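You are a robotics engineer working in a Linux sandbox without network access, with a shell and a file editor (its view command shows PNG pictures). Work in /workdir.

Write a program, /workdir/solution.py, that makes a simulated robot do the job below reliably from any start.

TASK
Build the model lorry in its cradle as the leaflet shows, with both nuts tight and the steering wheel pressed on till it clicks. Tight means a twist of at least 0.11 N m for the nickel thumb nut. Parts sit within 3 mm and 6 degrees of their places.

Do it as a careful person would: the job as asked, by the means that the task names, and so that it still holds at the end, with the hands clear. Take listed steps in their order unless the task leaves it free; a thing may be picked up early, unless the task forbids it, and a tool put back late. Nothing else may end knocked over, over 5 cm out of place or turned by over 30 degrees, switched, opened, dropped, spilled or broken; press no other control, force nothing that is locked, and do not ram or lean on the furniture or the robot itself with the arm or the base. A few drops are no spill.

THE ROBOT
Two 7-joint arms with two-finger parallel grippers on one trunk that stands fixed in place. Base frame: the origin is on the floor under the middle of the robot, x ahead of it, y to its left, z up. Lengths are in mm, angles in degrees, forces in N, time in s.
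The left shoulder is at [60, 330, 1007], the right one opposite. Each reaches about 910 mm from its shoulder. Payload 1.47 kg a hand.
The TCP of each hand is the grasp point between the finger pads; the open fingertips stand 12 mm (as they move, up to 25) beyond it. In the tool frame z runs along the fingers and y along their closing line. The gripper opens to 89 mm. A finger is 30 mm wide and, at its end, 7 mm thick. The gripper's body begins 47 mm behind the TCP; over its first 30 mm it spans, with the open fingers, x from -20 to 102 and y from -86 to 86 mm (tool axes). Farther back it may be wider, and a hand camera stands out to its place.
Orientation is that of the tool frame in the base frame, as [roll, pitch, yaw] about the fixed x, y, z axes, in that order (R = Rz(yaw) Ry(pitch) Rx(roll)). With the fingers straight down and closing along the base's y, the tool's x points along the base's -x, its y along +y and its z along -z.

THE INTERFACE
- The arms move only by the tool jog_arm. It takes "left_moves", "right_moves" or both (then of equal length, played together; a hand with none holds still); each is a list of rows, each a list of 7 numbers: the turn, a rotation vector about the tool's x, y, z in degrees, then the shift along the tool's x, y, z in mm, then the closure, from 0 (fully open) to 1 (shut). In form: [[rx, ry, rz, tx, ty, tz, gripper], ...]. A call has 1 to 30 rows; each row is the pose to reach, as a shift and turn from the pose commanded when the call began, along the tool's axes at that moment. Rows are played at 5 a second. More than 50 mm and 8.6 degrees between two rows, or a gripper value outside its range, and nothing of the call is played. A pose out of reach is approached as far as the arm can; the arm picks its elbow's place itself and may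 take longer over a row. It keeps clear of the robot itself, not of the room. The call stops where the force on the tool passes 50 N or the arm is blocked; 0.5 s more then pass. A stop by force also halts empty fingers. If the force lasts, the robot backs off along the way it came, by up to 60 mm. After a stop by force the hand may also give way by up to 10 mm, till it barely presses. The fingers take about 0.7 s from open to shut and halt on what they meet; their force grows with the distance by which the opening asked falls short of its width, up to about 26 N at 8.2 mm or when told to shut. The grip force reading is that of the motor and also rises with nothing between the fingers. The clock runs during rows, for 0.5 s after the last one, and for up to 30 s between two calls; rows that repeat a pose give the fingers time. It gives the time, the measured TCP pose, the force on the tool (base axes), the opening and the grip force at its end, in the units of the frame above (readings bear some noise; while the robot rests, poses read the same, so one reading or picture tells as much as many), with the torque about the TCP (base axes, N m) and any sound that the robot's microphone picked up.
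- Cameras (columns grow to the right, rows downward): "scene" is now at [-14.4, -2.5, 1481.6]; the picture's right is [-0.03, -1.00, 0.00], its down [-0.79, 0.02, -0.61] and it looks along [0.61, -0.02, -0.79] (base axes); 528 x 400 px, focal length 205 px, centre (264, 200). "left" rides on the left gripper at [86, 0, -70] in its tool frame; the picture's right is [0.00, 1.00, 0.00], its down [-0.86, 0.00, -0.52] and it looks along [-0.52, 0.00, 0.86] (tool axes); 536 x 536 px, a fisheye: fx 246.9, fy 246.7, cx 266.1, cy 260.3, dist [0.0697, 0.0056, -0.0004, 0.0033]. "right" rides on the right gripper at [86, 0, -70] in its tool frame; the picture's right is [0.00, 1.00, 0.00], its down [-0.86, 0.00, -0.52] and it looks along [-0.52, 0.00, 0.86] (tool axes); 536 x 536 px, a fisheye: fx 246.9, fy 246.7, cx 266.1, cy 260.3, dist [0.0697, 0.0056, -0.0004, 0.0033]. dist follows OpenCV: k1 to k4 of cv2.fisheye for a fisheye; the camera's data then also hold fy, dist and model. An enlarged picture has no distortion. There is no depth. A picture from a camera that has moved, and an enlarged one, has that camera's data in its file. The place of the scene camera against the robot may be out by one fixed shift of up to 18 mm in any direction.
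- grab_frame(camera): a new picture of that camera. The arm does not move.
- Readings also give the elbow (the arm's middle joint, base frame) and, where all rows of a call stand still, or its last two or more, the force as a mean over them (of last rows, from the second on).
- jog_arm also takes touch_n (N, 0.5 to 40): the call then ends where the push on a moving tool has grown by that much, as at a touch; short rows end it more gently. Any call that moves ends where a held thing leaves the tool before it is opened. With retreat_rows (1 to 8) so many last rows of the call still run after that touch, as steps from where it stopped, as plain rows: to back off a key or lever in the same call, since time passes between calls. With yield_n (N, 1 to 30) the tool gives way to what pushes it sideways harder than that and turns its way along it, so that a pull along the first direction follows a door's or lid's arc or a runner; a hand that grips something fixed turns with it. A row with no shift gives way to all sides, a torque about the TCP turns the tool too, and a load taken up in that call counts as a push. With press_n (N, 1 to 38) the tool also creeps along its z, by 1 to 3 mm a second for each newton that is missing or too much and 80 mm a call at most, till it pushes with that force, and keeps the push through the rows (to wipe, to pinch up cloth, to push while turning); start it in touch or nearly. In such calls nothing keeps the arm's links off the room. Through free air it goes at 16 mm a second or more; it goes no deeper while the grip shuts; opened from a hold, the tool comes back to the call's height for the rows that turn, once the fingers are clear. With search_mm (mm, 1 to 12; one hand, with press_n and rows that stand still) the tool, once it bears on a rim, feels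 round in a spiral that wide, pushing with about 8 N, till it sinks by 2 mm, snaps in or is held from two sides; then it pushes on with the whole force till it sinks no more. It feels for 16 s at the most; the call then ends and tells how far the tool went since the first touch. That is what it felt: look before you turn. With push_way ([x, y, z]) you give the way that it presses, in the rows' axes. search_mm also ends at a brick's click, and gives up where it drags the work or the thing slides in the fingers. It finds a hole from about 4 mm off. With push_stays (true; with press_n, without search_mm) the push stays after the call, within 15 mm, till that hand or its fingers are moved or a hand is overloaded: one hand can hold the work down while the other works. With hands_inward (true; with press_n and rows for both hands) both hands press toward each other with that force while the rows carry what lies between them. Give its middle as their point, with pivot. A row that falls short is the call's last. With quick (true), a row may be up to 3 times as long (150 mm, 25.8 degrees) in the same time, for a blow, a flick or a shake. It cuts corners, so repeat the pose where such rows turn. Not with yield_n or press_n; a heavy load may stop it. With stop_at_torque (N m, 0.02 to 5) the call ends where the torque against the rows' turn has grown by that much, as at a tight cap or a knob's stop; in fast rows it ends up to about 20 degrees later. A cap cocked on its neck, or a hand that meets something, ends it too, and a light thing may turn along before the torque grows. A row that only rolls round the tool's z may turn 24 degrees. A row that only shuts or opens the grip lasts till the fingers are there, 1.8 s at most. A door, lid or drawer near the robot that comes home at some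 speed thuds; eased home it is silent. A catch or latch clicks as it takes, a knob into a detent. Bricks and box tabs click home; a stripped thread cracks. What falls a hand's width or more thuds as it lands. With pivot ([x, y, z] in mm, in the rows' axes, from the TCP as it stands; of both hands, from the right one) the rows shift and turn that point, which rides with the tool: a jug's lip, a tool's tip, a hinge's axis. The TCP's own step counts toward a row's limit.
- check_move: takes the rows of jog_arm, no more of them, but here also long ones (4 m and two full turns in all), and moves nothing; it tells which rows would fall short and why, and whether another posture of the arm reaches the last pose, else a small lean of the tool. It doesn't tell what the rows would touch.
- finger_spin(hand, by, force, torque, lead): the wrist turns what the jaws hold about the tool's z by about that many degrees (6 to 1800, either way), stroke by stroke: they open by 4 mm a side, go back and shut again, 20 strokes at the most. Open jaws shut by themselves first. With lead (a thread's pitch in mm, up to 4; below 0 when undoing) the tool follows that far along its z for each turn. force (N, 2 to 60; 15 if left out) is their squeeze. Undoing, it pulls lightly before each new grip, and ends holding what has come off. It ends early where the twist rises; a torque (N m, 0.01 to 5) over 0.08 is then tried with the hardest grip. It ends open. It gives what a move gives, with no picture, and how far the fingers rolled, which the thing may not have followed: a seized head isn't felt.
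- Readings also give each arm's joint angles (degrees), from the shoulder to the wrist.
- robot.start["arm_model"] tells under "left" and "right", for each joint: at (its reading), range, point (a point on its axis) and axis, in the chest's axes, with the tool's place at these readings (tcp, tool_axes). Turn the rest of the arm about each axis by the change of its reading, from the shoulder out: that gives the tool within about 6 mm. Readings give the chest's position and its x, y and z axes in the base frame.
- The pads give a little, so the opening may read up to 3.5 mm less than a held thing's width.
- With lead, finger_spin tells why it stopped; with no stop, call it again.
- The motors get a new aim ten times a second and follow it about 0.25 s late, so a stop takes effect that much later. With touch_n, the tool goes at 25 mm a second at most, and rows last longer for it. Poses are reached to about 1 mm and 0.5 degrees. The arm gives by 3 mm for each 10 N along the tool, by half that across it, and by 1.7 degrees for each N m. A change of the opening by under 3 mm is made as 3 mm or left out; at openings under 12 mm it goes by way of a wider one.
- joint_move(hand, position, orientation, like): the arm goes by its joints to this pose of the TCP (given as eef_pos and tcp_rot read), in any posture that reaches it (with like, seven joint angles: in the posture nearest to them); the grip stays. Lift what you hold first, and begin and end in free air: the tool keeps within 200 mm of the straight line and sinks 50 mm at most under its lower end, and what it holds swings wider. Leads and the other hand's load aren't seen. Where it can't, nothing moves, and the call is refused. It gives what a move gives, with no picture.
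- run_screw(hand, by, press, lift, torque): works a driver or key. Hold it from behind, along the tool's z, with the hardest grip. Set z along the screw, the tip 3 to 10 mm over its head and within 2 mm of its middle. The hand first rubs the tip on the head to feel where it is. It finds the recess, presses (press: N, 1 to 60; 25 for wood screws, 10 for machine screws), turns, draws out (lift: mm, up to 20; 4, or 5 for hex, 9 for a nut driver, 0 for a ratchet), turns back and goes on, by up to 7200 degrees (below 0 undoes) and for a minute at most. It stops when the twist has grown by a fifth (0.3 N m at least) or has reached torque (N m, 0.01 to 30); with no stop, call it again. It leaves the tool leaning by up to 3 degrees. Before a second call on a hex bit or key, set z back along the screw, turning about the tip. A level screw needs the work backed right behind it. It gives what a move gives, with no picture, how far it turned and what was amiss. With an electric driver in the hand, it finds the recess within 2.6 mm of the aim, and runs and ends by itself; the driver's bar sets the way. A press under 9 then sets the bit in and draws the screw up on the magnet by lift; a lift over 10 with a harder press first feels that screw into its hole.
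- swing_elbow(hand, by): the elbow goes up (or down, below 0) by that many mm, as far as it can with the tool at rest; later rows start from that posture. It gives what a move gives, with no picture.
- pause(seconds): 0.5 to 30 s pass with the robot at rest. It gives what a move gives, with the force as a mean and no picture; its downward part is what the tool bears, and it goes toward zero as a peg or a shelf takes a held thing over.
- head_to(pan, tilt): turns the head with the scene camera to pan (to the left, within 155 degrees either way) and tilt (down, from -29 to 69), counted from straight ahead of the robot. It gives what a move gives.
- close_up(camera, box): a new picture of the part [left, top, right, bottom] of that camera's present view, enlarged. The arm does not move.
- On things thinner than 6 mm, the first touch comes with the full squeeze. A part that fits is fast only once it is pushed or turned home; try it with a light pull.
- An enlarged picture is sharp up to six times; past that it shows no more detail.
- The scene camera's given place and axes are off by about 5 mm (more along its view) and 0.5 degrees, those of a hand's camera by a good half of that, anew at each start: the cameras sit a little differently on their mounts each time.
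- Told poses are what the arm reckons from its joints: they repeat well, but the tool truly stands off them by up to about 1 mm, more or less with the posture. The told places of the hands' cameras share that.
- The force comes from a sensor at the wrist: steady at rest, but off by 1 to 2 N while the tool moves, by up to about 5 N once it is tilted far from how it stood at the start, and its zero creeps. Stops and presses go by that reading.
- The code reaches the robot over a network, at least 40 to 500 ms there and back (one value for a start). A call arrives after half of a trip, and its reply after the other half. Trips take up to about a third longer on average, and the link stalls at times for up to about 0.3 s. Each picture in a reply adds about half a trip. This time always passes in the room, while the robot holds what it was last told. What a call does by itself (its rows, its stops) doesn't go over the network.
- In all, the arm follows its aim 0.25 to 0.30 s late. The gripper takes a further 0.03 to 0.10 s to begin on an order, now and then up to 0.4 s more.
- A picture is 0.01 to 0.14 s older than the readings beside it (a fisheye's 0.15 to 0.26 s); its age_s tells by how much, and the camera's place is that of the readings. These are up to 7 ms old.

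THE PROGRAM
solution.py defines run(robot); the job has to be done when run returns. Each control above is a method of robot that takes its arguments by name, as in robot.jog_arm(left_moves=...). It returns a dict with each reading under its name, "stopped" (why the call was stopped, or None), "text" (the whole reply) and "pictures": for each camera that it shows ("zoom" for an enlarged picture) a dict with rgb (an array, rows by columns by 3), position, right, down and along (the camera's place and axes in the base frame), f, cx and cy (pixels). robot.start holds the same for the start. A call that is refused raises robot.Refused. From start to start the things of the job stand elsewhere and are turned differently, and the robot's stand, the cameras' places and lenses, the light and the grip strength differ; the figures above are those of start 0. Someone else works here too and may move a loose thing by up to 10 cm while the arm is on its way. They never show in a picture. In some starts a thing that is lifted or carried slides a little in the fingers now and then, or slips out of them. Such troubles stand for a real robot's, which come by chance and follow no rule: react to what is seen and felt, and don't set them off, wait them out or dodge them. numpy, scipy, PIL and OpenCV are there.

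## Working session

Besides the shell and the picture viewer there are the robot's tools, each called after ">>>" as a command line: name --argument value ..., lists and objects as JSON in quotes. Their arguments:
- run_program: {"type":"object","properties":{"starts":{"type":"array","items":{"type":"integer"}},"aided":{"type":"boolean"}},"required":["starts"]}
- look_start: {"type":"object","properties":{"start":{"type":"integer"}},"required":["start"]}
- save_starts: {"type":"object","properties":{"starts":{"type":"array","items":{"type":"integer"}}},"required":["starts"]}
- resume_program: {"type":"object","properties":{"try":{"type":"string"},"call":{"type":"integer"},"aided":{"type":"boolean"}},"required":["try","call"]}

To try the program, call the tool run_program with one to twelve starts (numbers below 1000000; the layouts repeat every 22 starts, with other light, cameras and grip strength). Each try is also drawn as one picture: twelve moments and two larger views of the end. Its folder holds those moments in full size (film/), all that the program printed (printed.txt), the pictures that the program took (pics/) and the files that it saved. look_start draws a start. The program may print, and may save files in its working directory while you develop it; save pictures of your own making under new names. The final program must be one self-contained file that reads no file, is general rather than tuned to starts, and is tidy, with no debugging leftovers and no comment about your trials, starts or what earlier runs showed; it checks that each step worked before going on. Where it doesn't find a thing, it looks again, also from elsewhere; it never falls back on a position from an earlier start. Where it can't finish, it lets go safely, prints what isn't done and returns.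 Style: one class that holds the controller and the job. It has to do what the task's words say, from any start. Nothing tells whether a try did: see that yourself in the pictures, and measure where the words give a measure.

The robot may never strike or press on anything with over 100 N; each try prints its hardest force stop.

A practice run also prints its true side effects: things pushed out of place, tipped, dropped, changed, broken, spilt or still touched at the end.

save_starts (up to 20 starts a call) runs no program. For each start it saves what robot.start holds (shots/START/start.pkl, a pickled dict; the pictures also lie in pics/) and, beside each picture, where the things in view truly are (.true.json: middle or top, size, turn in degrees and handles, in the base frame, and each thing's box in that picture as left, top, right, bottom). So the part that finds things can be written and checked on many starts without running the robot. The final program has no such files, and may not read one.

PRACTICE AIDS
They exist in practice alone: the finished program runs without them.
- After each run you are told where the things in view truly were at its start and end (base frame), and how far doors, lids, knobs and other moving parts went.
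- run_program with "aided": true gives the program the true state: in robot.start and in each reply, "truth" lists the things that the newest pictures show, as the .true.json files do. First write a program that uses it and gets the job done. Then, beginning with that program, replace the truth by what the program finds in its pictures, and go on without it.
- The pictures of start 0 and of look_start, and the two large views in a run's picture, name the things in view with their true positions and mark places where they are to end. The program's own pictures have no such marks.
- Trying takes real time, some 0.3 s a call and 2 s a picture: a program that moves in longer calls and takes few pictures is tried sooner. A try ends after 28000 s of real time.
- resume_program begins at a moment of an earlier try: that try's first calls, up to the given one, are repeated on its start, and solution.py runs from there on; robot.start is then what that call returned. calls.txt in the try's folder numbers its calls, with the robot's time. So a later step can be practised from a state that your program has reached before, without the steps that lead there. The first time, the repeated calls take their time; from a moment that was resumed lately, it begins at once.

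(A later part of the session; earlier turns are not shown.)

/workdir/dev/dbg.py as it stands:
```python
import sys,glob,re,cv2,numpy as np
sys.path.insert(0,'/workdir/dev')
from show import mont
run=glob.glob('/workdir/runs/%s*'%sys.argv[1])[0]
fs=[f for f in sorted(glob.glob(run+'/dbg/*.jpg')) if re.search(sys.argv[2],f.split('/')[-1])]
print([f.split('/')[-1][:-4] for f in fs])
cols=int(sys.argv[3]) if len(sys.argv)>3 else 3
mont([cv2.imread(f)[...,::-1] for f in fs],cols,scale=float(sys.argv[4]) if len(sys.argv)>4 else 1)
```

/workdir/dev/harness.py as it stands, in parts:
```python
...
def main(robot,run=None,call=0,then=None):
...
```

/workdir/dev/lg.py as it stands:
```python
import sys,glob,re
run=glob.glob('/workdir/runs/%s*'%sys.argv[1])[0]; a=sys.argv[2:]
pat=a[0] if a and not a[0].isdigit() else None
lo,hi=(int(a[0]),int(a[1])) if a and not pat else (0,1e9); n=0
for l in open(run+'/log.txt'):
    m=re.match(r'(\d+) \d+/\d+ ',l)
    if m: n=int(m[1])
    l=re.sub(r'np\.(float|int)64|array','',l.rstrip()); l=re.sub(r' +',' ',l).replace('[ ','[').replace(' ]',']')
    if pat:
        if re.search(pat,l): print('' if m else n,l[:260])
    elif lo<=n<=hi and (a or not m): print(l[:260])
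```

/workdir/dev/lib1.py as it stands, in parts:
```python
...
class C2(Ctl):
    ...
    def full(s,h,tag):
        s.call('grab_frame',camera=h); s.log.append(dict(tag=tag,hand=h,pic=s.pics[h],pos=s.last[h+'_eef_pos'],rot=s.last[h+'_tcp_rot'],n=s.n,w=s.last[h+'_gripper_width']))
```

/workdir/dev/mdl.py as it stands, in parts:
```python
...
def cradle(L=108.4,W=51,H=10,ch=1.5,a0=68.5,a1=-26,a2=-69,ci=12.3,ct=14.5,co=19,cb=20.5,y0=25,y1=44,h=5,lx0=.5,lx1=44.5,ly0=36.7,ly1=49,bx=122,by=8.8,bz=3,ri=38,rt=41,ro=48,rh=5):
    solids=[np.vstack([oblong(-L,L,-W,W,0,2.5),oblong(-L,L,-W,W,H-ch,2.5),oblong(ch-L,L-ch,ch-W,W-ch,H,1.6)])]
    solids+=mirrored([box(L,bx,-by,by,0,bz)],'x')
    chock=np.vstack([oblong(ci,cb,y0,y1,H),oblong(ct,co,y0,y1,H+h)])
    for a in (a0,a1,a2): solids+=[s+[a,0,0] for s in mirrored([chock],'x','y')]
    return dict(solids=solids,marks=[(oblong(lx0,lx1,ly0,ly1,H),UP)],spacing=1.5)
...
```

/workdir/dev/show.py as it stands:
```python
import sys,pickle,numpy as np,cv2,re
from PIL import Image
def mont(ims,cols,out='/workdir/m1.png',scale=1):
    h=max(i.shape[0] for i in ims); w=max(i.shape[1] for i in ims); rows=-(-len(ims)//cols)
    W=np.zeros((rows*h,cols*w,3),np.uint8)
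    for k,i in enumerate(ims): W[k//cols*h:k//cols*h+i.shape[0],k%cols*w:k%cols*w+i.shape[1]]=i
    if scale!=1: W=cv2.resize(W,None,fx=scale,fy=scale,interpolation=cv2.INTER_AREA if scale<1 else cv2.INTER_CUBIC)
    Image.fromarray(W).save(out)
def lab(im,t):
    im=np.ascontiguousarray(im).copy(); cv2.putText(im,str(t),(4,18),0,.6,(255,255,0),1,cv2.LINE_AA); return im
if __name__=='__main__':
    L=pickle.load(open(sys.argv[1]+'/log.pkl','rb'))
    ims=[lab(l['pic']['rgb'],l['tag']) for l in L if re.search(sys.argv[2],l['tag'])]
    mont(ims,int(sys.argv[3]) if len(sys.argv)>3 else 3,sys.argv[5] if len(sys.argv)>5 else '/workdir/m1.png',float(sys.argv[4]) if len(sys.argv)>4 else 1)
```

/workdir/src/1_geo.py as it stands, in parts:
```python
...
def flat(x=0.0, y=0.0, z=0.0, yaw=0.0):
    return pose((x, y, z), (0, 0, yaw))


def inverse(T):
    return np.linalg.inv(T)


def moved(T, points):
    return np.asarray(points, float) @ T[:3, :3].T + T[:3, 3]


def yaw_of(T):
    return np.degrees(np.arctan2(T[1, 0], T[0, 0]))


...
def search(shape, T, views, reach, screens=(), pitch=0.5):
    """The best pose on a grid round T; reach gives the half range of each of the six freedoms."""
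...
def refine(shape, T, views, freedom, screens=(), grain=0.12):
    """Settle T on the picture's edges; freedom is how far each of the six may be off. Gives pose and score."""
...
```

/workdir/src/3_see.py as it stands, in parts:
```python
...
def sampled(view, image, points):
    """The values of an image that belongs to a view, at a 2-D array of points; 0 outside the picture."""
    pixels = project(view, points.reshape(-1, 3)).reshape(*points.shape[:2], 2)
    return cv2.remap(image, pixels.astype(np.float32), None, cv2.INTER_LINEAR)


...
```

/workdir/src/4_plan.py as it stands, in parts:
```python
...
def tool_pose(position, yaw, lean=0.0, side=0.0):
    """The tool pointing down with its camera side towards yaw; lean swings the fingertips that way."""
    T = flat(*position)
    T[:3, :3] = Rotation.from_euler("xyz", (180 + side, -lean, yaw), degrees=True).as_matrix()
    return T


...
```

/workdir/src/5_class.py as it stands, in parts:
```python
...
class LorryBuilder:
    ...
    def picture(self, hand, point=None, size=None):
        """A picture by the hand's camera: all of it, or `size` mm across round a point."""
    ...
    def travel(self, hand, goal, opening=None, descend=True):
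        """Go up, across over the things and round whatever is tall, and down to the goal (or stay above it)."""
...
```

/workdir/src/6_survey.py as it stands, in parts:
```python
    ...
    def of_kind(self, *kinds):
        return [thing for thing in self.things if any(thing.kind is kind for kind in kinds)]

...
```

View /workdir/start0/pics/000_scene.png

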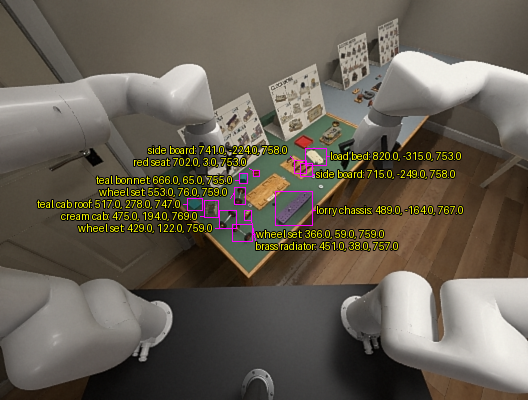

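```bash
cd /workdir && ls runs | tail -12 && ls runs/017_start7 && ls dev && python3 dev/lg.py 017_start7 | head -80
```

```text
010_start6
010_start7
011_start15
012_start15
013_start15
014_start15
015_start15
016_start15
017_start12
017_start7
017_start8
017_start9
calls.txt
dbg
film
film.png
log.txt
pics
printed.txt
solution.py
state_065.pkl
state_080.pkl
state_084.pkl
state_095.pkl
state_099.pkl
state_110.pkl
state_117.pkl
state_128.pkl
state_143.pkl
state_155.pkl
state_182.pkl
state_193.pkl
survey.pkl
__pycache__
cal0.py
col0.py
cradles.pkl
dbg.py
det0.py
dims.py
ed.py
find0.py
geo.py
harness.py
lg.py
lib0.py
lib1.py
mdl.py
meas.py
obs0.py
ortho0.py
plan0.py
show.py
stat0.py
survey12.pkl
survey15.pkl
survey17.pkl
survey2.pkl
survey20.pkl
survey5.pkl
survey6.pkl
survey7.pkl
survey9.pkl
world12.pkl
world15.pkl
world17.pkl
world2.pkl
world20.pkl
world5.pkl
world6.pkl
world7.pkl
cradle [631.03 125.33 733.7] 135.0272185574208 0.3071096691440528
 cal 0.53
 cal 0.56
 cal 0.54
 cal 0.58
cal left [-0.85 -0.01 -3.26 0.14 -0.29 0.21 627.43 126.14 134.85] 740.8860080987769 rms [0.13 0.1 0.47]
 cal 0.56
 cal 0.64
 cal 0.58
 cal 0.6
cal right [2.99 -0.25 -6.68 0.25 -0.04 0.37 626.63 125.83 134.94] 740.8860080987769 rms [0.21 0.16 0.36]
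found load bed [697.66 -132.95 740.89] 171.7 0.99
found nut [645.92 -18.43 740.89] -0.0 0.96
found bonnet [454.8 189.24 740.89] 138.7 0.92
found chassis [518.79 41.08 740.89] 133.6 0.92
found radiator [496.49 128.15 740.89] 45.6 0.88
found roof [769.96 190.41 740.89] 128.3 0.84
found seat [395.59 164.81 740.89] 83.7 0.77
found nut [529.25 -56.76 740.89] -0.0 0.76
found cab [622.88 308. 740.89] 7.9 0.75
found steering wheel [529.08 221.52 740.89] 0.0 0.72
found wheel set [354.05 255.65 740.89] 127.6 0.62
found wheel set [305.83 188.52 740.89] 51.3 0.61
found board holder [826.48 38.2 740.89] 136.2 0.6
holder ways [(1.5791930937489245), (2.555625554862012)]
found wheel set [491.63 333.38 740.89] 117.4 0.6
plan wheel set ('left', 'c2.5 w4', 'tip', ([-0. , 0. , 12.24]), ([90., -0., 0.]), 'goal 0 room 20.0')
 refit wheel set [0.47] [-1.15 0.1 -1.16] 0.14
plan wheel set ('left', 'c1.9 w4', 'tip', ([-0. , 0. , 12.24]), ([90., -0., 0.]), 'goal 0 room 20.0')
grasp [-0.14 0.01 -0.12] [0.1 0.2 -0.22] 4.0
 hand wheel set 0.41 [-0.53 -0.13 0.23] [-0. -0.48 0.]
 lorry 0.66 [-0.19 0.03 -0.39] [-0.01 -0.02 0.09]
error [1.06 1.08] [0.73 -0.41 -0.07]
hover [0.16 0.28] [0.2 0.09 -0.06]
down -0.2 [-0.66 0.12 0.11]
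 placed wheel set 0.67 [-1.2 0.11 -1.97] [-0.75 -0.17 0.07]
plan wheel set ('left', 'c2.2 w4', 'tip', ([0. , 0. , 12.24]), ([-90., -0., 0.]), 'goal 0 room 20.0')
 refit wheel set [0.51] [-0.3 -0.06 -1.18] 0.06
plan wheel set ('left', 'c1.9 w4', 'tip', ([0. , 0. , 12.24]), ([-90., -0., 0.]), 'goal 0 room 20.0')
grasp [0.25 0.4 -0.25] [0.2 0.1 0.24] 4.0
 hand wheel set 0.38 [-0.84 -0. 0.22] [-0. -0.74 -0.]
 lorry 0.62 [0.04 0.08 -0.04] [-0.05 -0.06 -0.09]
error [0.41 -0.17] [0.74 -0.14 0.]
hover [0.51 0.23] [0.24 -0.1 -0.06]
down 0.0 [-0.71 -0.43 0.31]
 placed wheel set 0.67 [0.12 0.29 -2.04] [-0.91 0.03 -0.16]
plan wheel set ('left', 'c2.0 w4', 'tip', ([0. , 0. , 12.24]), ([-90., -0., 0.]), 'goal 0 room 20.0')
 refit wheel set [0.44] [-0.77 1.14 -1.23] -0.01
plan wheel set ('left', 'c1.9 w4', 'tip', ([0. , 0. , 12.24]), ([-90., -0., 0.]), 'goal 0 room 20.0')
grasp [0.21 -0.46 0.49] [-0.1 0.2 -0.18] 4.0
 hand wheel set 0.39 [-0.94 -0.01 0.16] [-0. -0.61 -0.]
 lorry 0.64 [0.05 -0.02 0.05] [-0.04 -0.05 0.02]
error [0.92 2.05] [0.22 -0.59 0.49]
hover [0.12 -0.55] [-0.35 -0.07 0.06]
step 1.7 [-0.59, -0.56, -0.43]
step 0.6 [0.03, -0.53, -0.47]
step 0.0 [-0.43, -0.22, 0.71]
down 0.0 [-0.32 -0.25 0.31]
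 placed wheel set 0.65 [0.44 0.22 -2.07] [-0.91 0.08 -0.07]
plan chassis ('left', 'c3.6 w44', 'tip', ([16., -0., 15.]), ([180., -0., 0.]), 'goal 0 room 20.0')
 refit chassis [0.68 0.55] [-0.33 0.81 -1.19] 0.06
plan chassis ('left', 'c3.3 w44', 'tip', ([16., -0., 15.]), ([180., -0., 0.]), 'goal 0 room 20.0')
grasp [0.42 0.31 0.93] [-0.2 0. 0.03] 44.0
 hand chassis 0.72 [0.31 -0.19 -0.11] [-0.01 0.32 0.04]
 lorry 0.51 [0.17 -0.2 0.26] [-0.01 -0. -0.]
error [0.13 0.33] [0.03 0.74 0.25]
hover [-0.07 0.43] [0.03 0.29 0.21]
step 5.9 [-0.18, -0.41, 0.03]
step 5.5 [-0.52, -0.01, 1.52]
step 4.5 [-1.13, 0.81, 2.6]
step 1.1 [-0.34, -0.19, 0.51]
step 1.1 [-1.05, 0.02, 2.38]
step 1.1 [-1.63, 0.26, 4.37]
step 1.1 [-0.78, -0.01, 2.01]
step 1.1 [-1.56, 0.24, 4.16]
step 1.1 [-2.36, 0.55, 5.68]
down 1.1 [0.67 0.17 1.37]
 placed chassis 0.78 [-1.05 -0.06 2.25] [0.56 2.77 -0.62]
plan load bed ('left', 'c9.3 w58', 'tip', ([-6.98, 0. , 7.62]), ([180., 20., 0.]), 'goal 0 room 20.0')
 refit load bed [0.71] [0.56 -0.53 -0.34] -0.14
```

```bash
cd /workdir && python3 dev/dbg.py 017_start7 '^1(1[0-9]|2[0-9])_' 3 0.8 && python3 dev/lg.py 017_start7 110 128
```

```text
['117_placed_wheel_set', '120_refit_chassis', '127_hand_chassis', '127_lorry']
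110 130/253 jog_a l 2 [677.1, 77.4, 797.9] [-179.7, -0.8, 44.8] w 4.0 F [0.1, -0.4, -0.2] [38, 52, -24, 71, 20, 61, 57]
hover [0.12 -0.55] [-0.35 -0.07 0.06]
111 131/256 jog_a l 11 {'touch_n': 2} [676.9, 76.8, 789.5] [-179.7, -0.7, 44.9] w 4.0 F [-0.6, -0.7, -0.7] [37, 53, -23, 71, 20, 60, 57] stopped in row 11 (left hand): the force on the tool changed by as muc
112 132/257 jog_a l 3 [677.0, 76.7, 789.8] [-179.7, -0.7, 44.8] w 4.0 F [-0.3, -0.6, -0.4] [38, 53, -23, 71, 20, 60, 57]
step 1.7 [-0.59, -0.56, -0.43]
113 132/259 jog_a l 3 [677.1, 76.8, 788.7] [-179.7, -0.7, 44.8] w 4.0 F [0.1, -0.5, -0.4] [38, 53, -23, 71, 20, 60, 57]
step 0.6 [0.03, -0.53, -0.47]
114 133/260 jog_a l 3 [676.9, 76.6, 788.1] [-179.7, -0.7, 44.9] w 4.0 F [-0.3, -0.3, 0.9] [37, 53, -23, 71, 20, 60, 57]
step 0.0 [-0.43, -0.22, 0.71]
down 0.0 [-0.32 -0.25 0.31]
115 133/262 jog_a l 2 [677.0, 76.5, 786.8] [-179.7, -0.7, 44.9] w 12.8 F [-0.1, -0.4, 0.5] [37, 53, -23, 71, 21, 60, 57]
116 134/263 jog_a l 2 [677.1, 77.1, 809.4] [-179.8, -0.7, 44.9] w 12.8 F [-0.1, -0.5, -0.2] [37, 51, -24, 70, 20, 62, 58]
 placed wheel set 0.65 [0.44 0.22 -2.07] [-0.91 0.08 -0.07]
plan chassis ('left', 'c3.6 w44', 'tip', ([16., -0., 15.]), ([180., -0., 0.]), 'goal 0 room 20.0')
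118 137/267 jog_a l 2 [677.4, 77.4, 827.0] [-179.7, -0.7, 44.9] w 12.8 F [0.3, 0.0, 0.3] [37, 50, -24, 70, 19, 64, 58]
119 138/271 jog_a l 16 [507.9, 52.4, 826.4] [-180.0, 0.4, -46.8] w 68.0 F [-0.1, -0.3, -0.1] [38, 21, -7, 114, 3, 45, -17]
 refit chassis [0.68 0.55] [-0.33 0.81 -1.19] 0.06
plan chassis ('left', 'c3.3 w44', 'tip', ([16., -0., 15.]), ([180., -0., 0.]), 'goal 0 room 20.0')
121 140/274 jog_a l 3 [507.9, 52.2, 826.4] [-180.0, -0.4, -46.3] w 58.0 F [-0.3, -0.6, -0.3] [38, 21, -7, 114, 4, 44, -17]
122 140/277 jog_a l 2 {'touch_n': 3} [507.9, 52.1, 784.8] [179.9, 0.4, -46.3] w 58.0 F [-0.4, -0.3, 0.3] [40, 26, -8, 115, 6, 40, -18]
123 141/278 jog_a l 4 {'touch_n': 3} [508.1, 53.1, 779.2] [-179.7, 0.1, -46.3] w 58.0 F [-0.3, -0.4, -0.2] [40, 27, -8, 115, 6, 38, -18]
124 141/280 jog_a l 2 [508.1, 53.1, 779.3] [-179.8, 0.0, -46.3] w 44.0 F [-0.8, -0.4, 2.2] [40, 27, -8, 115, 6, 38, -18]
grasp [0.42 0.31 0.93] [-0.2 0. 0.03] 44.0
125 142/281 jog_a l 3 [507.3, 53.7, 823.7] [-179.8, 0.0, -46.3] w 44.0 F [0.0, -0.5, -2.2] [40, 21, -9, 114, 4, 44, -17]
126 143/284 jog_a l 8 [616.5, 136.7, 816.8] [-179.5, -0.2, -45.3] w 44.0 F [0.3, -0.2, -1.7] [28, 33, -10, 98, 7, 49, -30]
 hand chassis 0.72 [0.31 -0.19 -0.11] [-0.01 0.32 0.04]
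 lorry 0.51 [0.17 -0.2 0.26] [-0.01 -0. -0.]
error [0.13 0.33] [0.03 0.74 0.25]
128 145/286 jog_a l 2 [616.7, 136.6, 816.4] [-179.8, 0.1, -45.3] w 44.0 F [0.0, -0.2, -1.8] [28, 33, -10, 98, 7, 50, -30]
hover [-0.07 0.43] [0.03 0.29 0.21]
```

View /workdir/m1.png

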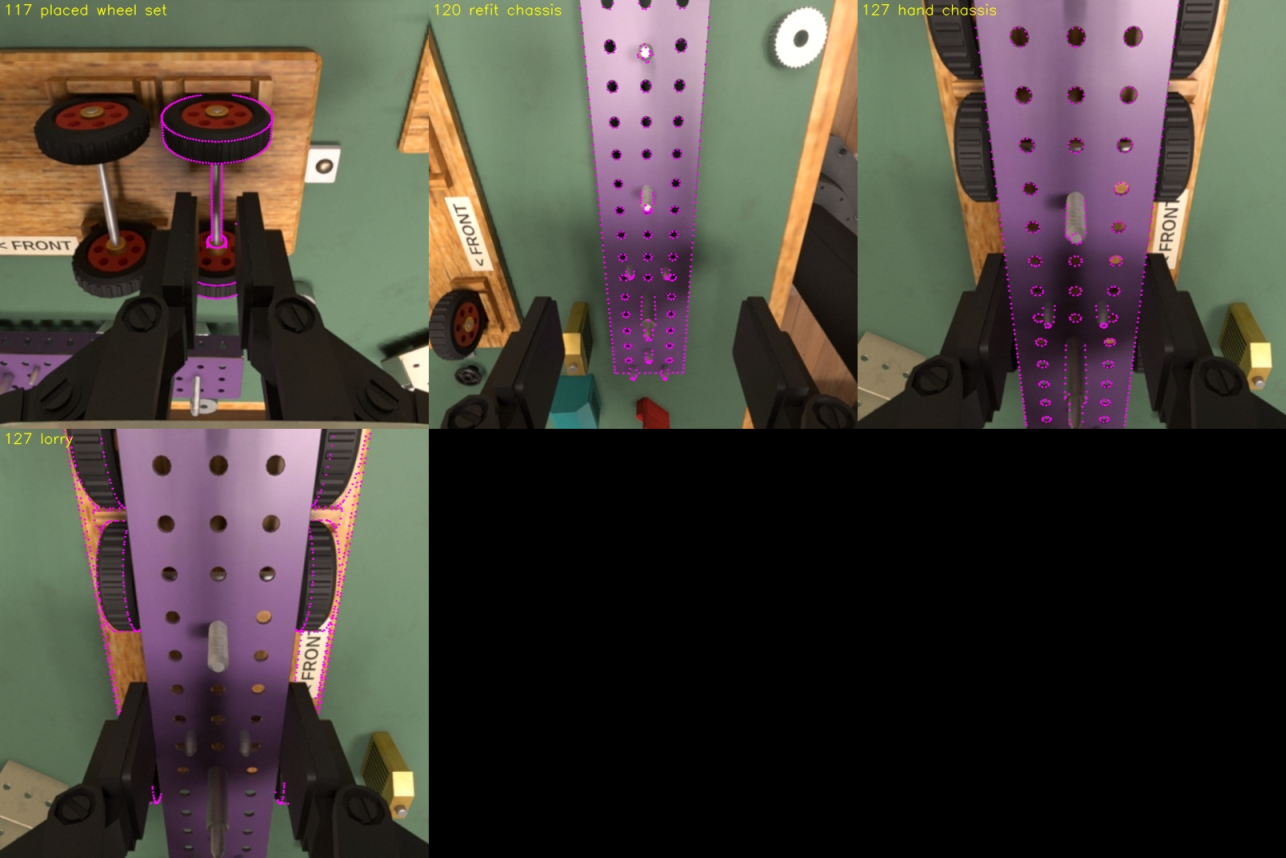

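```bash
cd /workdir && python3 dev/dbg.py 017_start7 '^1(4[0-9]|5[0-9])_' 3 0.8 && python3 dev/lg.py 017_start7 129 160
```

```text
['143_placed_chassis', '146_refit_load_bed', '153_hand_load_bed', '153_lorry']
129 146/289 jog_a l 15 {'touch_n': 2} [616.7, 136.2, 808.9] [-179.9, 0.2, -45.3] w 44.0 F [0.1, -0.3, -1.6] [28, 34, -10, 98, 7, 49, -30] stopped in row 9 (left hand): the force on the tool changed by as much
130 147/290 jog_a l 3 [617.0, 136.2, 808.5] [-179.9, -0.2, -45.3] w 44.0 F [0.0, -0.4, 0.3] [28, 34, -10, 98, 7, 49, -31]
step 5.9 [-0.18, -0.41, 0.03]
131 148/292 jog_a l 3 [617.0, 136.3, 808.1] [180.0, -0.3, -45.4] w 44.0 F [-0.6, 0.1, 1.8] [27, 34, -10, 98, 7, 48, -31]
step 5.5 [-0.52, -0.01, 1.52]
132 148/293 jog_a l 3 [616.9, 136.6, 807.1] [180.0, -0.4, -45.4] w 44.0 F [-1.2, 0.9, 2.7] [27, 34, -10, 98, 7, 48, -31]
step 4.5 [-1.13, 0.81, 2.6]
133 149/295 jog_a l 6 {'touch_n': 2} [617.0, 137.1, 803.7] [180.0, -0.4, -45.4] w 44.0 F [0.2, -0.1, 0.8] [27, 34, -10, 98, 7, 48, -31] stopped in row 6 (left hand): the force on the tool changed by as much
134 150/297 jog_a l 3 [617.1, 137.1, 803.7] [180.0, -0.4, -45.4] w 44.0 F [-0.4, -0.2, 0.4] [27, 34, -10, 98, 7, 48, -31]
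step 1.1 [-0.34, -0.19, 0.51]
135 151/298 jog_a l 3 [617.1, 137.1, 803.7] [180.0, -0.4, -45.4] w 44.0 F [-0.8, -0.1, 2.6] [27, 34, -10, 98, 7, 48, -31]
step 1.1 [-1.05, 0.02, 2.38]
136 151/300 jog_a l 3 [617.1, 137.1, 803.7] [180.0, -0.4, -45.5] w 44.0 F [-1.6, 0.3, 4.3] [27, 34, -10, 98, 7, 48, -31]
step 1.1 [-1.63, 0.26, 4.37]
137 152/301 jog_a l 3 {'touch_n': 2} [617.1, 137.2, 803.7] [180.0, -0.4, -45.5] w 44.0 F [0.0, -0.3, 1.0] [27, 34, -9, 98, 7, 48, -31] stopped in row 2 (left hand): the force on the tool changed by as much
138 153/303 jog_a l 3 [617.2, 137.1, 803.7] [180.0, -0.4, -45.5] w 44.0 F [-0.8, 0.0, 2.6] [27, 34, -9, 98, 7, 48, -31]
step 1.1 [-0.78, -0.01, 2.01]
139 154/304 jog_a l 3 [617.2, 137.1, 803.7] [180.0, -0.4, -45.5] w 44.0 F [-1.6, 0.3, 4.4] [27, 34, -9, 98, 7, 48, -31]
step 1.1 [-1.56, 0.24, 4.16]
140 154/306 jog_a l 3 [617.3, 137.2, 803.7] [180.0, -0.5, -45.5] w 44.0 F [-2.5, 0.5, 6.0] [27, 34, -9, 98, 7, 48, -31]
step 1.1 [-2.36, 0.55, 5.68]
down 1.1 [0.67 0.17 1.37]
141 155/308 jog_a l 2 [617.2, 137.2, 803.7] [180.0, -0.4, -45.5] w 51.5 F [-0.1, -0.3, 0.2] [27, 34, -9, 98, 7, 48, -31]
142 155/310 jog_a l 2 [617.4, 137.2, 826.0] [180.0, -0.5, -45.5] w 51.5 F [-0.4, -0.1, 0.2] [27, 32, -10, 98, 7, 50, -31]
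 placed chassis 0.78 [-1.05 -0.06 2.25] [0.56 2.77 -0.62]
plan load bed ('left', 'c9.3 w58', 'tip', ([-6.98, 0. , 7.62]), ([180., 20., 0.]), 'goal 0 room 20.0')
144 157/312 jog_a l 2 [617.3, 137.2, 841.4] [180.0, -0.4, -45.5] w 51.5 F [0.0, 0.1, 0.5] [27, 31, -10, 97, 6, 52, -30]
145 158/315 jog_a l 10 [697.7, -133.4, 843.2] [-179.8, -20.4, -8.2] w 81.5 F [0.2, -0.1, -0.3] [45, 68, -17, 38, 6, 57, 30]
 refit load bed [0.71] [0.56 -0.53 -0.34] -0.14
plan load bed ('left', 'c9.7 w58', 'tip', ([-4.76, -0. , 7.88]), ([180., 20., 0.]), 'goal 0 room 20.0')
147 160/317 jog_a l 3 [697.6, -133.7, 843.1] [-179.9, -19.9, -8.6] w 71.5 F [0.1, -0.1, -0.1] [44, 69, -17, 37, 6, 58, 29]
148 161/321 jog_a l 3 {'touch_n': 3} [695.9, -134.3, 775.1] [-179.9, -19.9, -8.6] w 71.5 F [0.0, 0.0, 0.2] [44, 73, -16, 40, 6, 50, 30]
149 161/323 jog_a l 4 {'touch_n': 3} [696.5, -132.8, 768.8] [-179.9, -19.9, -8.6] w 71.5 F [0.2, -0.3, -0.1] [44, 74, -16, 40, 6, 50, 30]
150 161/324 jog_a l 2 [696.5, -132.8, 768.9] [-179.9, -19.9, -8.6] w 58.0 F [-0.2, 0.1, -0.1] [44, 74, -16, 40, 6, 50, 30]
grasp [0.08 0.81 0.19] [-0.06 0.1 -0.12] 58.0
151 162/326 jog_a l 3 [696.9, -132.4, 814.0] [-179.9, -19.9, -8.6] w 58.0 F [0.1, -0.1, -1.0] [44, 70, -16, 40, 6, 54, 30]
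152 164/329 jog_a l 11 [660.5, 93.0, 838.1] [179.9, -19.6, -45.6] w 58.0 F [-1.6, 1.4, -0.9] [20, 32, 0, 102, 17, 30, -39]
 hand load bed 0.67 [-0.44 -0.27 0.33] [0. 0.14 -0.02]
 lorry 0.0 [0. 0. 0.] [0. 0. 0.]
error [-0.36 -1.1] [-0.11 -0.31 -0.07]
154 165/331 jog_a l 2 [661.8, 92.8, 836.3] [180.0, -19.6, -45.7] w 58.0 F [-1.7, 3.1, 0.1] [20, 32, 0, 102, 17, 30, -39]
155 166/332 jog_a l 2 [659.6, 91.8, 836.8] [180.0, -19.6, -45.6] w 58.0 F [-0.8, 3.1, 0.9] [20, 32, 0, 102, 17, 30, -39]
hover [0.54 0.1] [-0.18 -0.18 -0.15]
156 167/335 jog_a l 23 {'touch_n': 2} [659.1, 91.9, 829.0] [179.9, -19.6, -45.7] w 58.0 F [-0.4, 1.4, -2.0] [20, 32, 0, 102, 17, 29, -40] stopped in row 9 (left hand): the force on the tool changed by as much
157 168/336 jog_a l 3 [659.0, 91.4, 829.4] [179.9, -19.6, -45.7] w 58.0 F [-1.1, 2.2, -1.2] [20, 32, 0, 102, 17, 29, -40]
step 14.5 [-1.15, 2.27, -1.23]
158 169/338 jog_a l 3 [659.4, 91.1, 829.0] [179.9, -19.7, -45.7] w 58.0 F [-1.4, 2.6, -0.3] [20, 32, 0, 102, 17, 29, -39]
step 14.1 [-1.48, 2.6, -0.32]
159 169/340 jog_a l 3 [659.4, 91.3, 827.9] [179.9, -19.7, -45.8] w 58.0 F [-2.1, 3.1, 0.1] [20, 32, 0, 102, 17, 29, -40]
step 13.0 [-2.01, 3.04, 0.14]
160 170/341 jog_a l 15 {'touch_n': 2} [659.2, 90.9, 827.0] [179.8, -19.7, -45.7] w 58.0 F [-0.7, 0.9, -2.5] [20, 32, 0, 102, 18, 28, -40] stopped in row 4 (left hand): the force on the tool changed by as much
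```

View /workdir/m1.png

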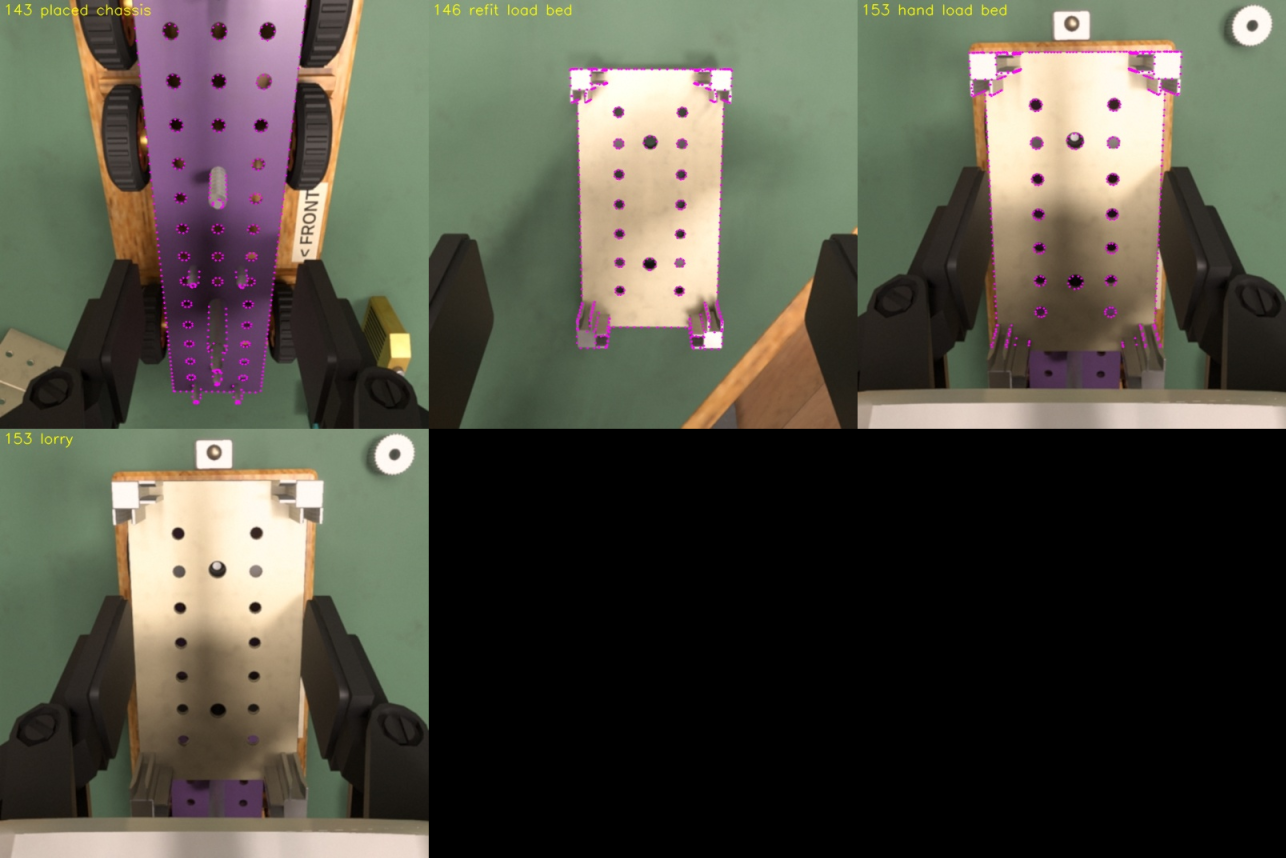

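```bash
cd /workdir && cat > solution.py <<'E'
import sys; sys.path.insert(0,'/workdir/dev')
import harness, numpy as np, cv2
def then(J,b,x):
    C=b.cradle.pose; hand='left'
    for i,(px,side) in enumerate(((-48,1),(68,1))):
        p=J.moved(C,(px,0,30)); yaw=J.yaw_of(C)+90*side+180
        T=J.tool_pose(p+70*J.UP-60*J.flat(yaw=yaw)[:3,0],yaw,0)
        T=J.tool_pose(p+45*J.UP+(-10)*J.flat(yaw=yaw+180)[:3,0]+60*J.flat(yaw=yaw+180)[:3,0],yaw+180,-25)
        b.travel(hand,T,89)
        v=b.picture(hand,p,110); cv2.imwrite('side%d.png'%i,v.rgb[...,::-1])
def run(robot): harness.main(robot,'017_start7',143,then)
E
```

```text
(no output)
```

>>> resume_program --try "017_start7" --call 143

```text
start 7: the program ran to its end; ended at 321 s after 6 calls; force stops 0; side effects: none; picture: runs/018_start7/film.png
truly, at the start (base frame, mm): wheel set middle [353.0, 255.0, 759.0], turned 128.0 degrees; wheel set middle [306.0, 188.0, 759.0], turned -129.0 degrees; wheel set middle [491.0, 334.0, 759.0], turned -63.0 degrees; lorry chassis middle [518.0, 41.0, 767.0], turned -46.0 degrees; brass radiator middle [495.0, 127.0, 757.0], turned -135.0 degrees; teal bonnet middle [455.0, 189.0, 755.0], turned -41.0 degrees; red seat middle [395.0, 165.0, 753.0], turned -96.0 degrees; cream cab middle [623.0, 307.0, 769.0], turned -172.0 degrees; teal cab roof middle [769.0, 189.0, 747.0], turned -52.0 degrees; load bed middle [698.0, -134.0, 753.0], turned -8.0 degrees; side board middle [789.0, -1.0, 758.0], turned -44.0 degrees; side board middle [814.0, 25.0, 758.0], turned -44.0 degrees; end board middle [839.0, 51.0, 758.0], turned -44.0 degrees; end board middle [863.0, 77.0, 758.0], turned -44.0 degrees; steering wheel middle [528.0, 222.0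, 744.0], turned -168.0 degrees; nickel thumb nut middle [529.0, -57.0, 745.0], turned 92.0 degrees
truly, at the end (base frame, mm): wheel set middle [581.0, 173.0, 769.0], turned 135.0 degrees; wheel set middle [647.0, 106.0, 769.0], turned -45.0 degrees; wheel set middle [677.0, 76.0, 769.0], turned -45.0 degrees; lorry chassis middle [628.0, 125.0, 792.0], turned -46.0 degrees; brass radiator middle [495.0, 127.0, 757.0], turned -135.0 degrees; teal bonnet middle [455.0, 189.0, 755.0], turned -41.0 degrees; red seat middle [395.0, 165.0, 753.0], turned -96.0 degrees; cream cab middle [623.0, 307.0, 769.0], turned -172.0 degrees; teal cab roof middle [769.0, 189.0, 747.0], turned -52.0 degrees; load bed middle [698.0, -134.0, 753.0], turned -8.0 degrees; side board middle [789.0, -1.0, 758.0], turned -44.0 degrees; side board middle [814.0, 25.0, 758.0], turned -44.0 degrees; end board middle [839.0, 51.0, 758.0], turned -44.0 degrees; end board middle [863.0, 77.0, 758.0], turned -44.0 degrees; steering wheel middle [528.0, 222.0, 744.0], turned -168.0 degrees; nickel thumb nut middle [529.0, -57.0, 745.0], turned 92.0 degrees
```

```bash
cd /workdir && python3 -c "
import cv2,numpy as np
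cv2.imwrite('m1.png',np.hstack([cv2.imread('runs/018_start7/side%d.png'%i) for i in (0,1)]))"
```

```text
(no output)
```

View /workdir/m1.png

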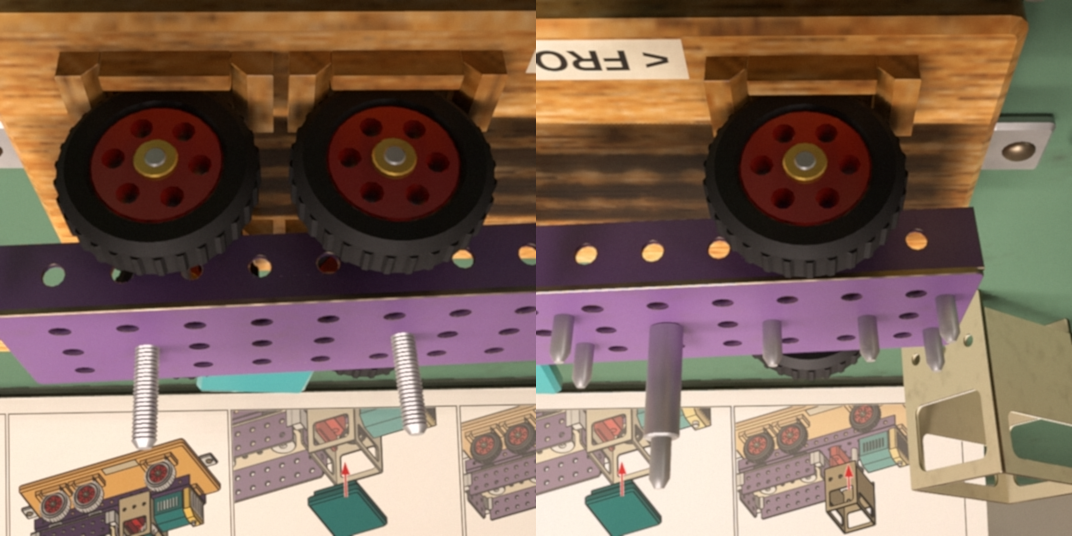

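```bash
cd /workdir && cat > solution.py <<'E'
import sys; sys.path.insert(0,'/workdir/dev')
import harness, numpy as np, cv2, pickle
def then(J,b,x):
    th=b.of_kind(J.CHASSIS)[0]; C=th.pose; hand='left'; out=[]
    for i,(px,side) in enumerate(((-48,1),(50,1))):
        p=J.moved(C,(px,22*side,6)); yaw=J.yaw_of(C)+90*side
        T=J.tool_pose(p+50*J.UP+45*J.flat(yaw=yaw)[:3,0],yaw,-28)
        b.travel(hand,T,89)
        v=b.picture(hand,p,100); cv2.imwrite('side%d.png'%i,v.rgb[...,::-1])
        Tf,_=J.search(J.CHASSIS.shape,C,[v],(3,3,2,0,0,1)); Tf,sc=J.refine(J.CHASSIS.shape,Tf,[v],(2,2,2,1,1,1),grain=.2); print(sc,J.inverse(C)@Tf)
        xs=np.arange(-50,50,.1)+px; zs=np.arange(28,-4,-.1)
        pts=np.stack([*np.meshgrid(xs,zs)],-1); pts=np.stack([pts[...,0],np.full(pts.shape[:2],22.*side),pts[...,1]],-1)
        im=J.sampled(v,v.rgb,J.moved(Tf,pts)).copy(); im=(255*(im/255)**.6).astype(np.uint8)
        for k in range(0,1000,100): im[:,k,0]=255; cv2.putText(im,'%d'%round(xs[k]),(k+2,12),0,.4,(255,255,0))
        for z in (0,5,10): im[int(round((28-z)*10)),::4]=255
        out.append(im)
    cv2.imwrite('/workdir/m1.png',np.vstack(out)[...,::-1])
def run(robot): harness.main(robot,'017_start7',117,then)
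E
```

```text
(no output)
```

>>> resume_program --try "017_start7" --call 117

```text
start 7: the program ran to its end; ended at 277 s after 6 calls; force stops 0; side effects: none; picture: runs/019_start7/film.png
truly, at the start (base frame, mm): wheel set middle [353.0, 255.0, 759.0], turned 128.0 degrees; wheel set middle [306.0, 188.0, 759.0], turned -129.0 degrees; wheel set middle [491.0, 334.0, 759.0], turned -63.0 degrees; lorry chassis middle [518.0, 41.0, 767.0], turned -46.0 degrees; brass radiator middle [495.0, 127.0, 757.0], turned -135.0 degrees; teal bonnet middle [455.0, 189.0, 755.0], turned -41.0 degrees; red seat middle [395.0, 165.0, 753.0], turned -96.0 degrees; cream cab middle [623.0, 307.0, 769.0], turned -172.0 degrees; teal cab roof middle [769.0, 189.0, 747.0], turned -52.0 degrees; load bed middle [698.0, -134.0, 753.0], turned -8.0 degrees; side board middle [789.0, -1.0, 758.0], turned -44.0 degrees; side board middle [814.0, 25.0, 758.0], turned -44.0 degrees; end board middle [839.0, 51.0, 758.0], turned -44.0 degrees; end board middle [863.0, 77.0, 758.0], turned -44.0 degrees; steering wheel middle [528.0, 222.0, 744.0], turned -168.0 degrees; nickel thumb nut middle [529.0, -57.0, 745.0], turned 92.0 degrees
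truly, at the end (base frame, mm): wheel set middle [581.0, 173.0, 769.0], turned 135.0 degrees; wheel set middle [646.0, 107.0, 769.0], turned -45.0 degrees; wheel set middle [676.0, 77.0, 769.0], turned -45.0 degrees; lorry chassis middle [518.0, 41.0, 767.0], turned -46.0 degrees; brass radiator middle [495.0, 127.0, 757.0], turned -135.0 degrees; teal bonnet middle [455.0, 189.0, 755.0], turned -41.0 degrees; red seat middle [395.0, 165.0, 753.0], turned -96.0 degrees; cream cab middle [623.0, 307.0, 769.0], turned -172.0 degrees; teal cab roof middle [769.0, 189.0, 747.0], turned -52.0 degrees; load bed middle [698.0, -134.0, 753.0], turned -8.0 degrees; side board middle [789.0, -1.0, 758.0], turned -44.0 degrees; side board middle [814.0, 25.0, 758.0], turned -44.0 degrees; end board middle [839.0, 51.0, 758.0], turned -44.0 degrees; end board middle [863.0, 77.0, 758.0], turned -44.0 degrees; steering wheel middle [528.0, 222.0, 744.0], turned -168.0 degrees; nickel thumb nut middle [529.0, -57.0, 745.0], turned 92.0 degrees
0.8063734918099486 [[ 1.    0.    0.    0.18]
 [-0.    1.    0.01 -1.37]
 [-0.   -0.01  1.   -0.93]
 [ 0.    0.    0.    1.  ]]
0.794200483770763 [[ 1.    0.    0.    0.33]
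 [-0.    1.    0.01 -0.23]
 [-0.   -0.01  1.   -0.75]
 [ 0.    0.    0.    1.  ]]
```

View /workdir/m1.png

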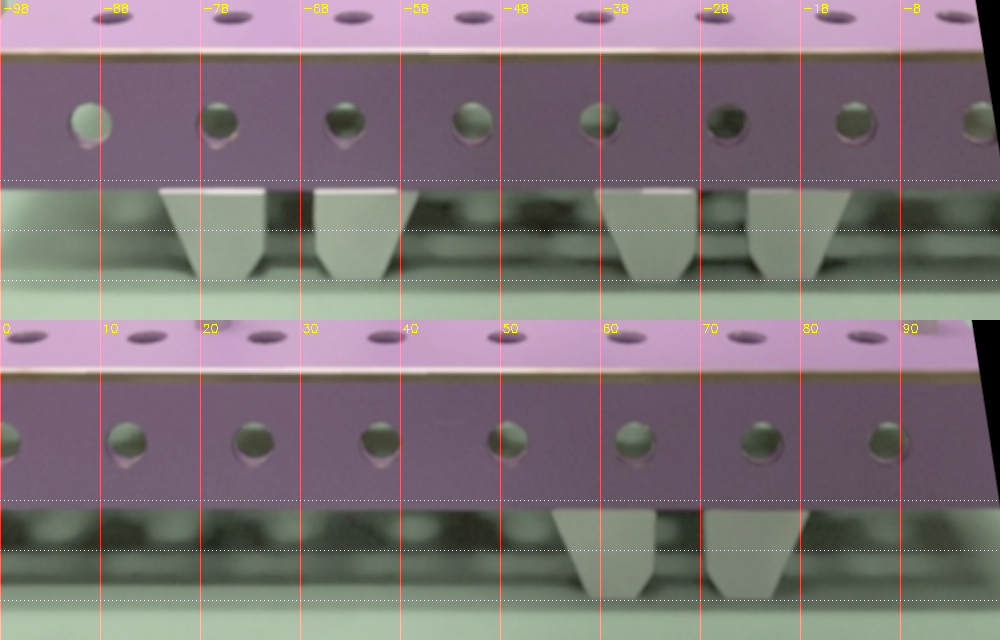

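```bash
cd /workdir
python3 dev/lg.py 014_start15 | awk '/plan seat/{f=1} f' | grep -v "^plan" | cut -c1-150 | head -120
```

```text
 refit seat [0.87 0.64] [0.54 -0.37 0.68] -0.28
grasp [-0.71 0.1 -0.24] [-0.1 -0.2 0.08] 32.0
 hand seat 0.7 [0.3 0.28 0.17] [0.1 -1.87 -0.01]
 lorry 0.68 [0.88 -0.18 1.19] [-0.02 -0. -0.76]
error [-0.51 -2.19] [1.94 -0.29 -0.67]
 hand seat 0.64 [0.14 0.06 -0.07] [0.08 0.22 -0.18]
 lorry 0.71 [0.18 0.33 -0.16] [-0.02 -0. 0.05]
error [0.63 0.37] [-0.48 0.35 -0.36]
hover [0.53 -0.63] [-0.05 -0.18 0.14]
down False [-0.83 0.43 6.78]
 placed seat 0.82 [0.26 0.45 0.01] [-0.32 0.04 -0.17]
 refit bonnet [0.85] [-0.78 -0.31 0.06] -0.29
grasp [0.65 -0.19 -0.7] [0.2 0. -0.19] 32.0
 hand bonnet 0.75 [0.09 0.05 0.] [0.11 -0.01 -0.19]
 lorry 0.56 [-0.94 0.96 0.04] [0.01 0.02 0.29]
error [-1.33 1.68] [-0.15 -0.02 -0.19]
hover [0.47 0.28] [-0.21 0.01 -0.18]
down True [-0.27 -0.38 0.71]
 placed bonnet 0.82 [-0.33 0.02 -0.41] [0. -0.06 0.07]
 refit radiator [0.9] [-0.79 -0.78 -0.01] -0.2
grasp [0.85 -0.52 0.12] [-0.2 0.3 0.24] 36.0
 hand radiator 0.84 [-0.6 0.12 0.04] [0.02 -0.15 0.]
 lorry 0.72 [-0. 0.1 -0.46] [0.01 -0.04 0.11]
error [-0.34 0.45] [-0.17 -0.05 0.1]
hover [-0.24 0.25] [-0.15 0.02 0.13]
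down True [0.24 -0.25 0.82]
 placed radiator 0.87 [-0.34 -0.3 -0.19] [0.09 -0.27 -0.03]
 refit steering wheel [0.73] [0.57 0.03 0.8] 0.0
grasp [0.2 0.06 -0.18] [-0.2 0.1 0.08] 18.9
 hand steering wheel 0.64 [-0.02 0.11 0.22] [-0.01 1.07 -0.01]
 lorry 0.46 [0.07 -0.4 0.72] [0. -0.02 0.37]
error [-0.11 -1.79] [1.16 -0.02 0.36]
hover [0.29 0.61] [0.17 0.09 -0.11]
down False [0.31 -0.41 1.34]
press [0.81 -1.81 -1.36]
 placed steering wheel 0.78 [0.53 -0.34 -0.37] [-0.03 0.13 -0.]
 refit cab [0.83] [-0.55 -0.84 -0.01] -0.03
grasp [-0.21 0.16 -0.08] [0.1 -0.2 -0.03] 47.9
 hand cab 0.74 [0.22 -0.08 0.12] [0.19 -0.04 -0.13]
 lorry 0.56 [0.1 -0.7 -0.17] [0.05 -0.02 -0.71]
error [0.32 -0.05] [-0.01 0.11 -1.24]
hover [0.42 0.35] [-0.04 0.19 0.06]
down True [0.38 -0.55 0.31]
 placed cab 0.79 [-0.09 -0.16 -0.5] [0.04 0.02 -0.01]
 refit roof [0.84] [-0.2 -0.12 0.58] -0.1
grasp [0.06 0.21 0.39] [-0.1 0. 0.12] 52.0
 hand roof 0.6 [-0.14 0.15 0.38] [-0.06 0.55 -0.07]
 lorry 0.56 [0.23 -0.14 -0.32] [-0. -0. -0.76]
error [0.22 -0.69] [0.71 0.13 -0.47]
hover [0.12 -0.49] [0.15 0.14 0.05]
down False [0.48 0.29 2.48]
 placed roof 0.7 [-1.05 -0.04 2.68] [0.09 -2.85 0.17]
```

```bash
cd /workdir && python3 dev/lg.py 014_start15 'down|press|touch_n' | tail -22 | cut -c1-200; python3 dev/dbg.py 014_start15 '(hand|placed)_(roof|cab|steer)' 3 0.7
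```

```text
 277 287/590 jog_a l 12 {'touch_n': 2} [431.9, 65.7, 824.8] [179.9, 0.2, -89.2] w 32.0 F [0.1, -0.6, 0.6] [49, 10, -14, 130, 4, 40, -56]
277 down True [-0.27 -0.38 0.71]
 285 294/604 jog_a l 3 {'touch_n': 3} [534.1, 188.4, 786.5] [-179.7, -0.2, -16.9] w 47.6 F [0.2, -0.4, 1.0] [41, 23, -24, 123, 15, 37, -11]
 286 294/605 jog_a l 4 {'touch_n': 3} [532.7, 188.3, 780.1] [-179.8, 0.4, -16.9] w 47.6 F [0.1, -0.5, 1.0] [40, 24, -24, 122, 15, 37, -11]
 292 302/619 jog_a l 30 {'touch_n': 2} [431.7, 84.7, 830.3] [-180.0, 0.0, -89.2] w 36.0 F [0.4, -0.4, 0.8] [47, 8, -13, 133, 3, 40, -58]
 293 303/620 jog_a l 5 {'touch_n': 2} [432.1, 84.6, 826.3] [-180.0, 0.0, -89.2] w 36.0 F [0.1, -0.4, 0.7] [47, 8, -13, 133, 3, 39, -58]
293 down True [0.24 -0.25 0.82]
 301 309/631 jog_a l 3 {'touch_n': 3} [562.7, 92.9, 772.4] [-179.8, 0.1, -119.9] w 30.4 F [0.3, -0.4, 1.1] [36, 32, -12, 108, 10, 41, -101]
 302 309/632 jog_a l 4 {'touch_n': 3} [563.7, 93.3, 765.9] [-179.8, 0.1, -119.9] w 30.4 F [0.2, -0.4, 1.1] [36, 33, -12, 108, 10, 40, -101]
 309 315/643 jog_a l 13 {'touch_n': 2} [432.7, 28.3, 834.1] [-179.9, 0.9, -88.6] w 18.9 F [0.2, -0.3, 1.5] [53, 13, -14, 124, 4, 43, -52] stopped in row 13 (left hand): the force on the tool changed b
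309 down False [0.31 -0.41 1.34]
 310 318/646 jog_a l 10 {'press_n': 20} [433.2, 26.9, 831.4] [-179.7, 0.7, -88.6] w 18.4 F [-5.1, 2.4, 19.0] [52, 14, -13, 124, 4, 42, -52] {'heard': 'snap'}
310 press [0.81 -1.81 -1.36]
 318 326/660 jog_a l 3 {'touch_n': 3} [478.7, 171.6, 813.3] [179.9, -0.1, 5.8] w 61.5 F [0.1, -0.4, 1.1] [44, 11, -23, 133, 7, 37, 21]
 319 327/661 jog_a l 3 {'touch_n': 3} [478.9, 171.7, 808.4] [179.8, -0.1, 5.8] w 61.5 F [0.1, -0.3, 1.0] [44, 12, -23, 133, 8, 36, 21]
 325 337/676 jog_a l 30 {'touch_n': 2} [433.0, 24.4, 852.4] [180.0, 0.0, -89.6] w 47.9 F [0.1, -0.5, 0.7] [55, 12, -16, 123, 4, 46, -54]
 326 338/677 jog_a l 5 {'touch_n': 2} [433.3, 24.2, 847.6] [180.0, 0.0, -89.6] w 47.9 F [0.0, -0.5, 0.9] [55, 12, -16, 124, 5, 45, -54]
326 down True [0.38 -0.55 0.31]
 334 344/690 jog_a l 3 {'touch_n': 3} [542.3, -71.6, 773.4] [-179.9, 0.0, 4.9] w 66.5 F [0.1, -0.4, 1.3] [58, 47, -24, 86, 22, 52, 32]
 335 344/692 jog_a l 4 {'touch_n': 3} [542.3, -71.6, 767.5] [-179.9, 0.0, 4.9] w 66.5 F [0.1, -0.5, 1.2] [58, 47, -24, 86, 22, 52, 32]
 342 351/704 jog_a l 12 {'touch_n': 2} [433.6, 26.1, 858.9] [-179.8, 0.3, -90.3] w 52.0 F [0.1, -0.4, 1.7] [53, 11, -14, 123, 3, 46, -53] stopped in row 12 (left hand): the force on the tool changed b
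342 down False [0.48 0.29 2.48]
['306_hand_steering_wheel', '313_placed_steering_wheel', '323_hand_cab', '329_placed_cab', '339_hand_roof', '345_placed_roof']
```

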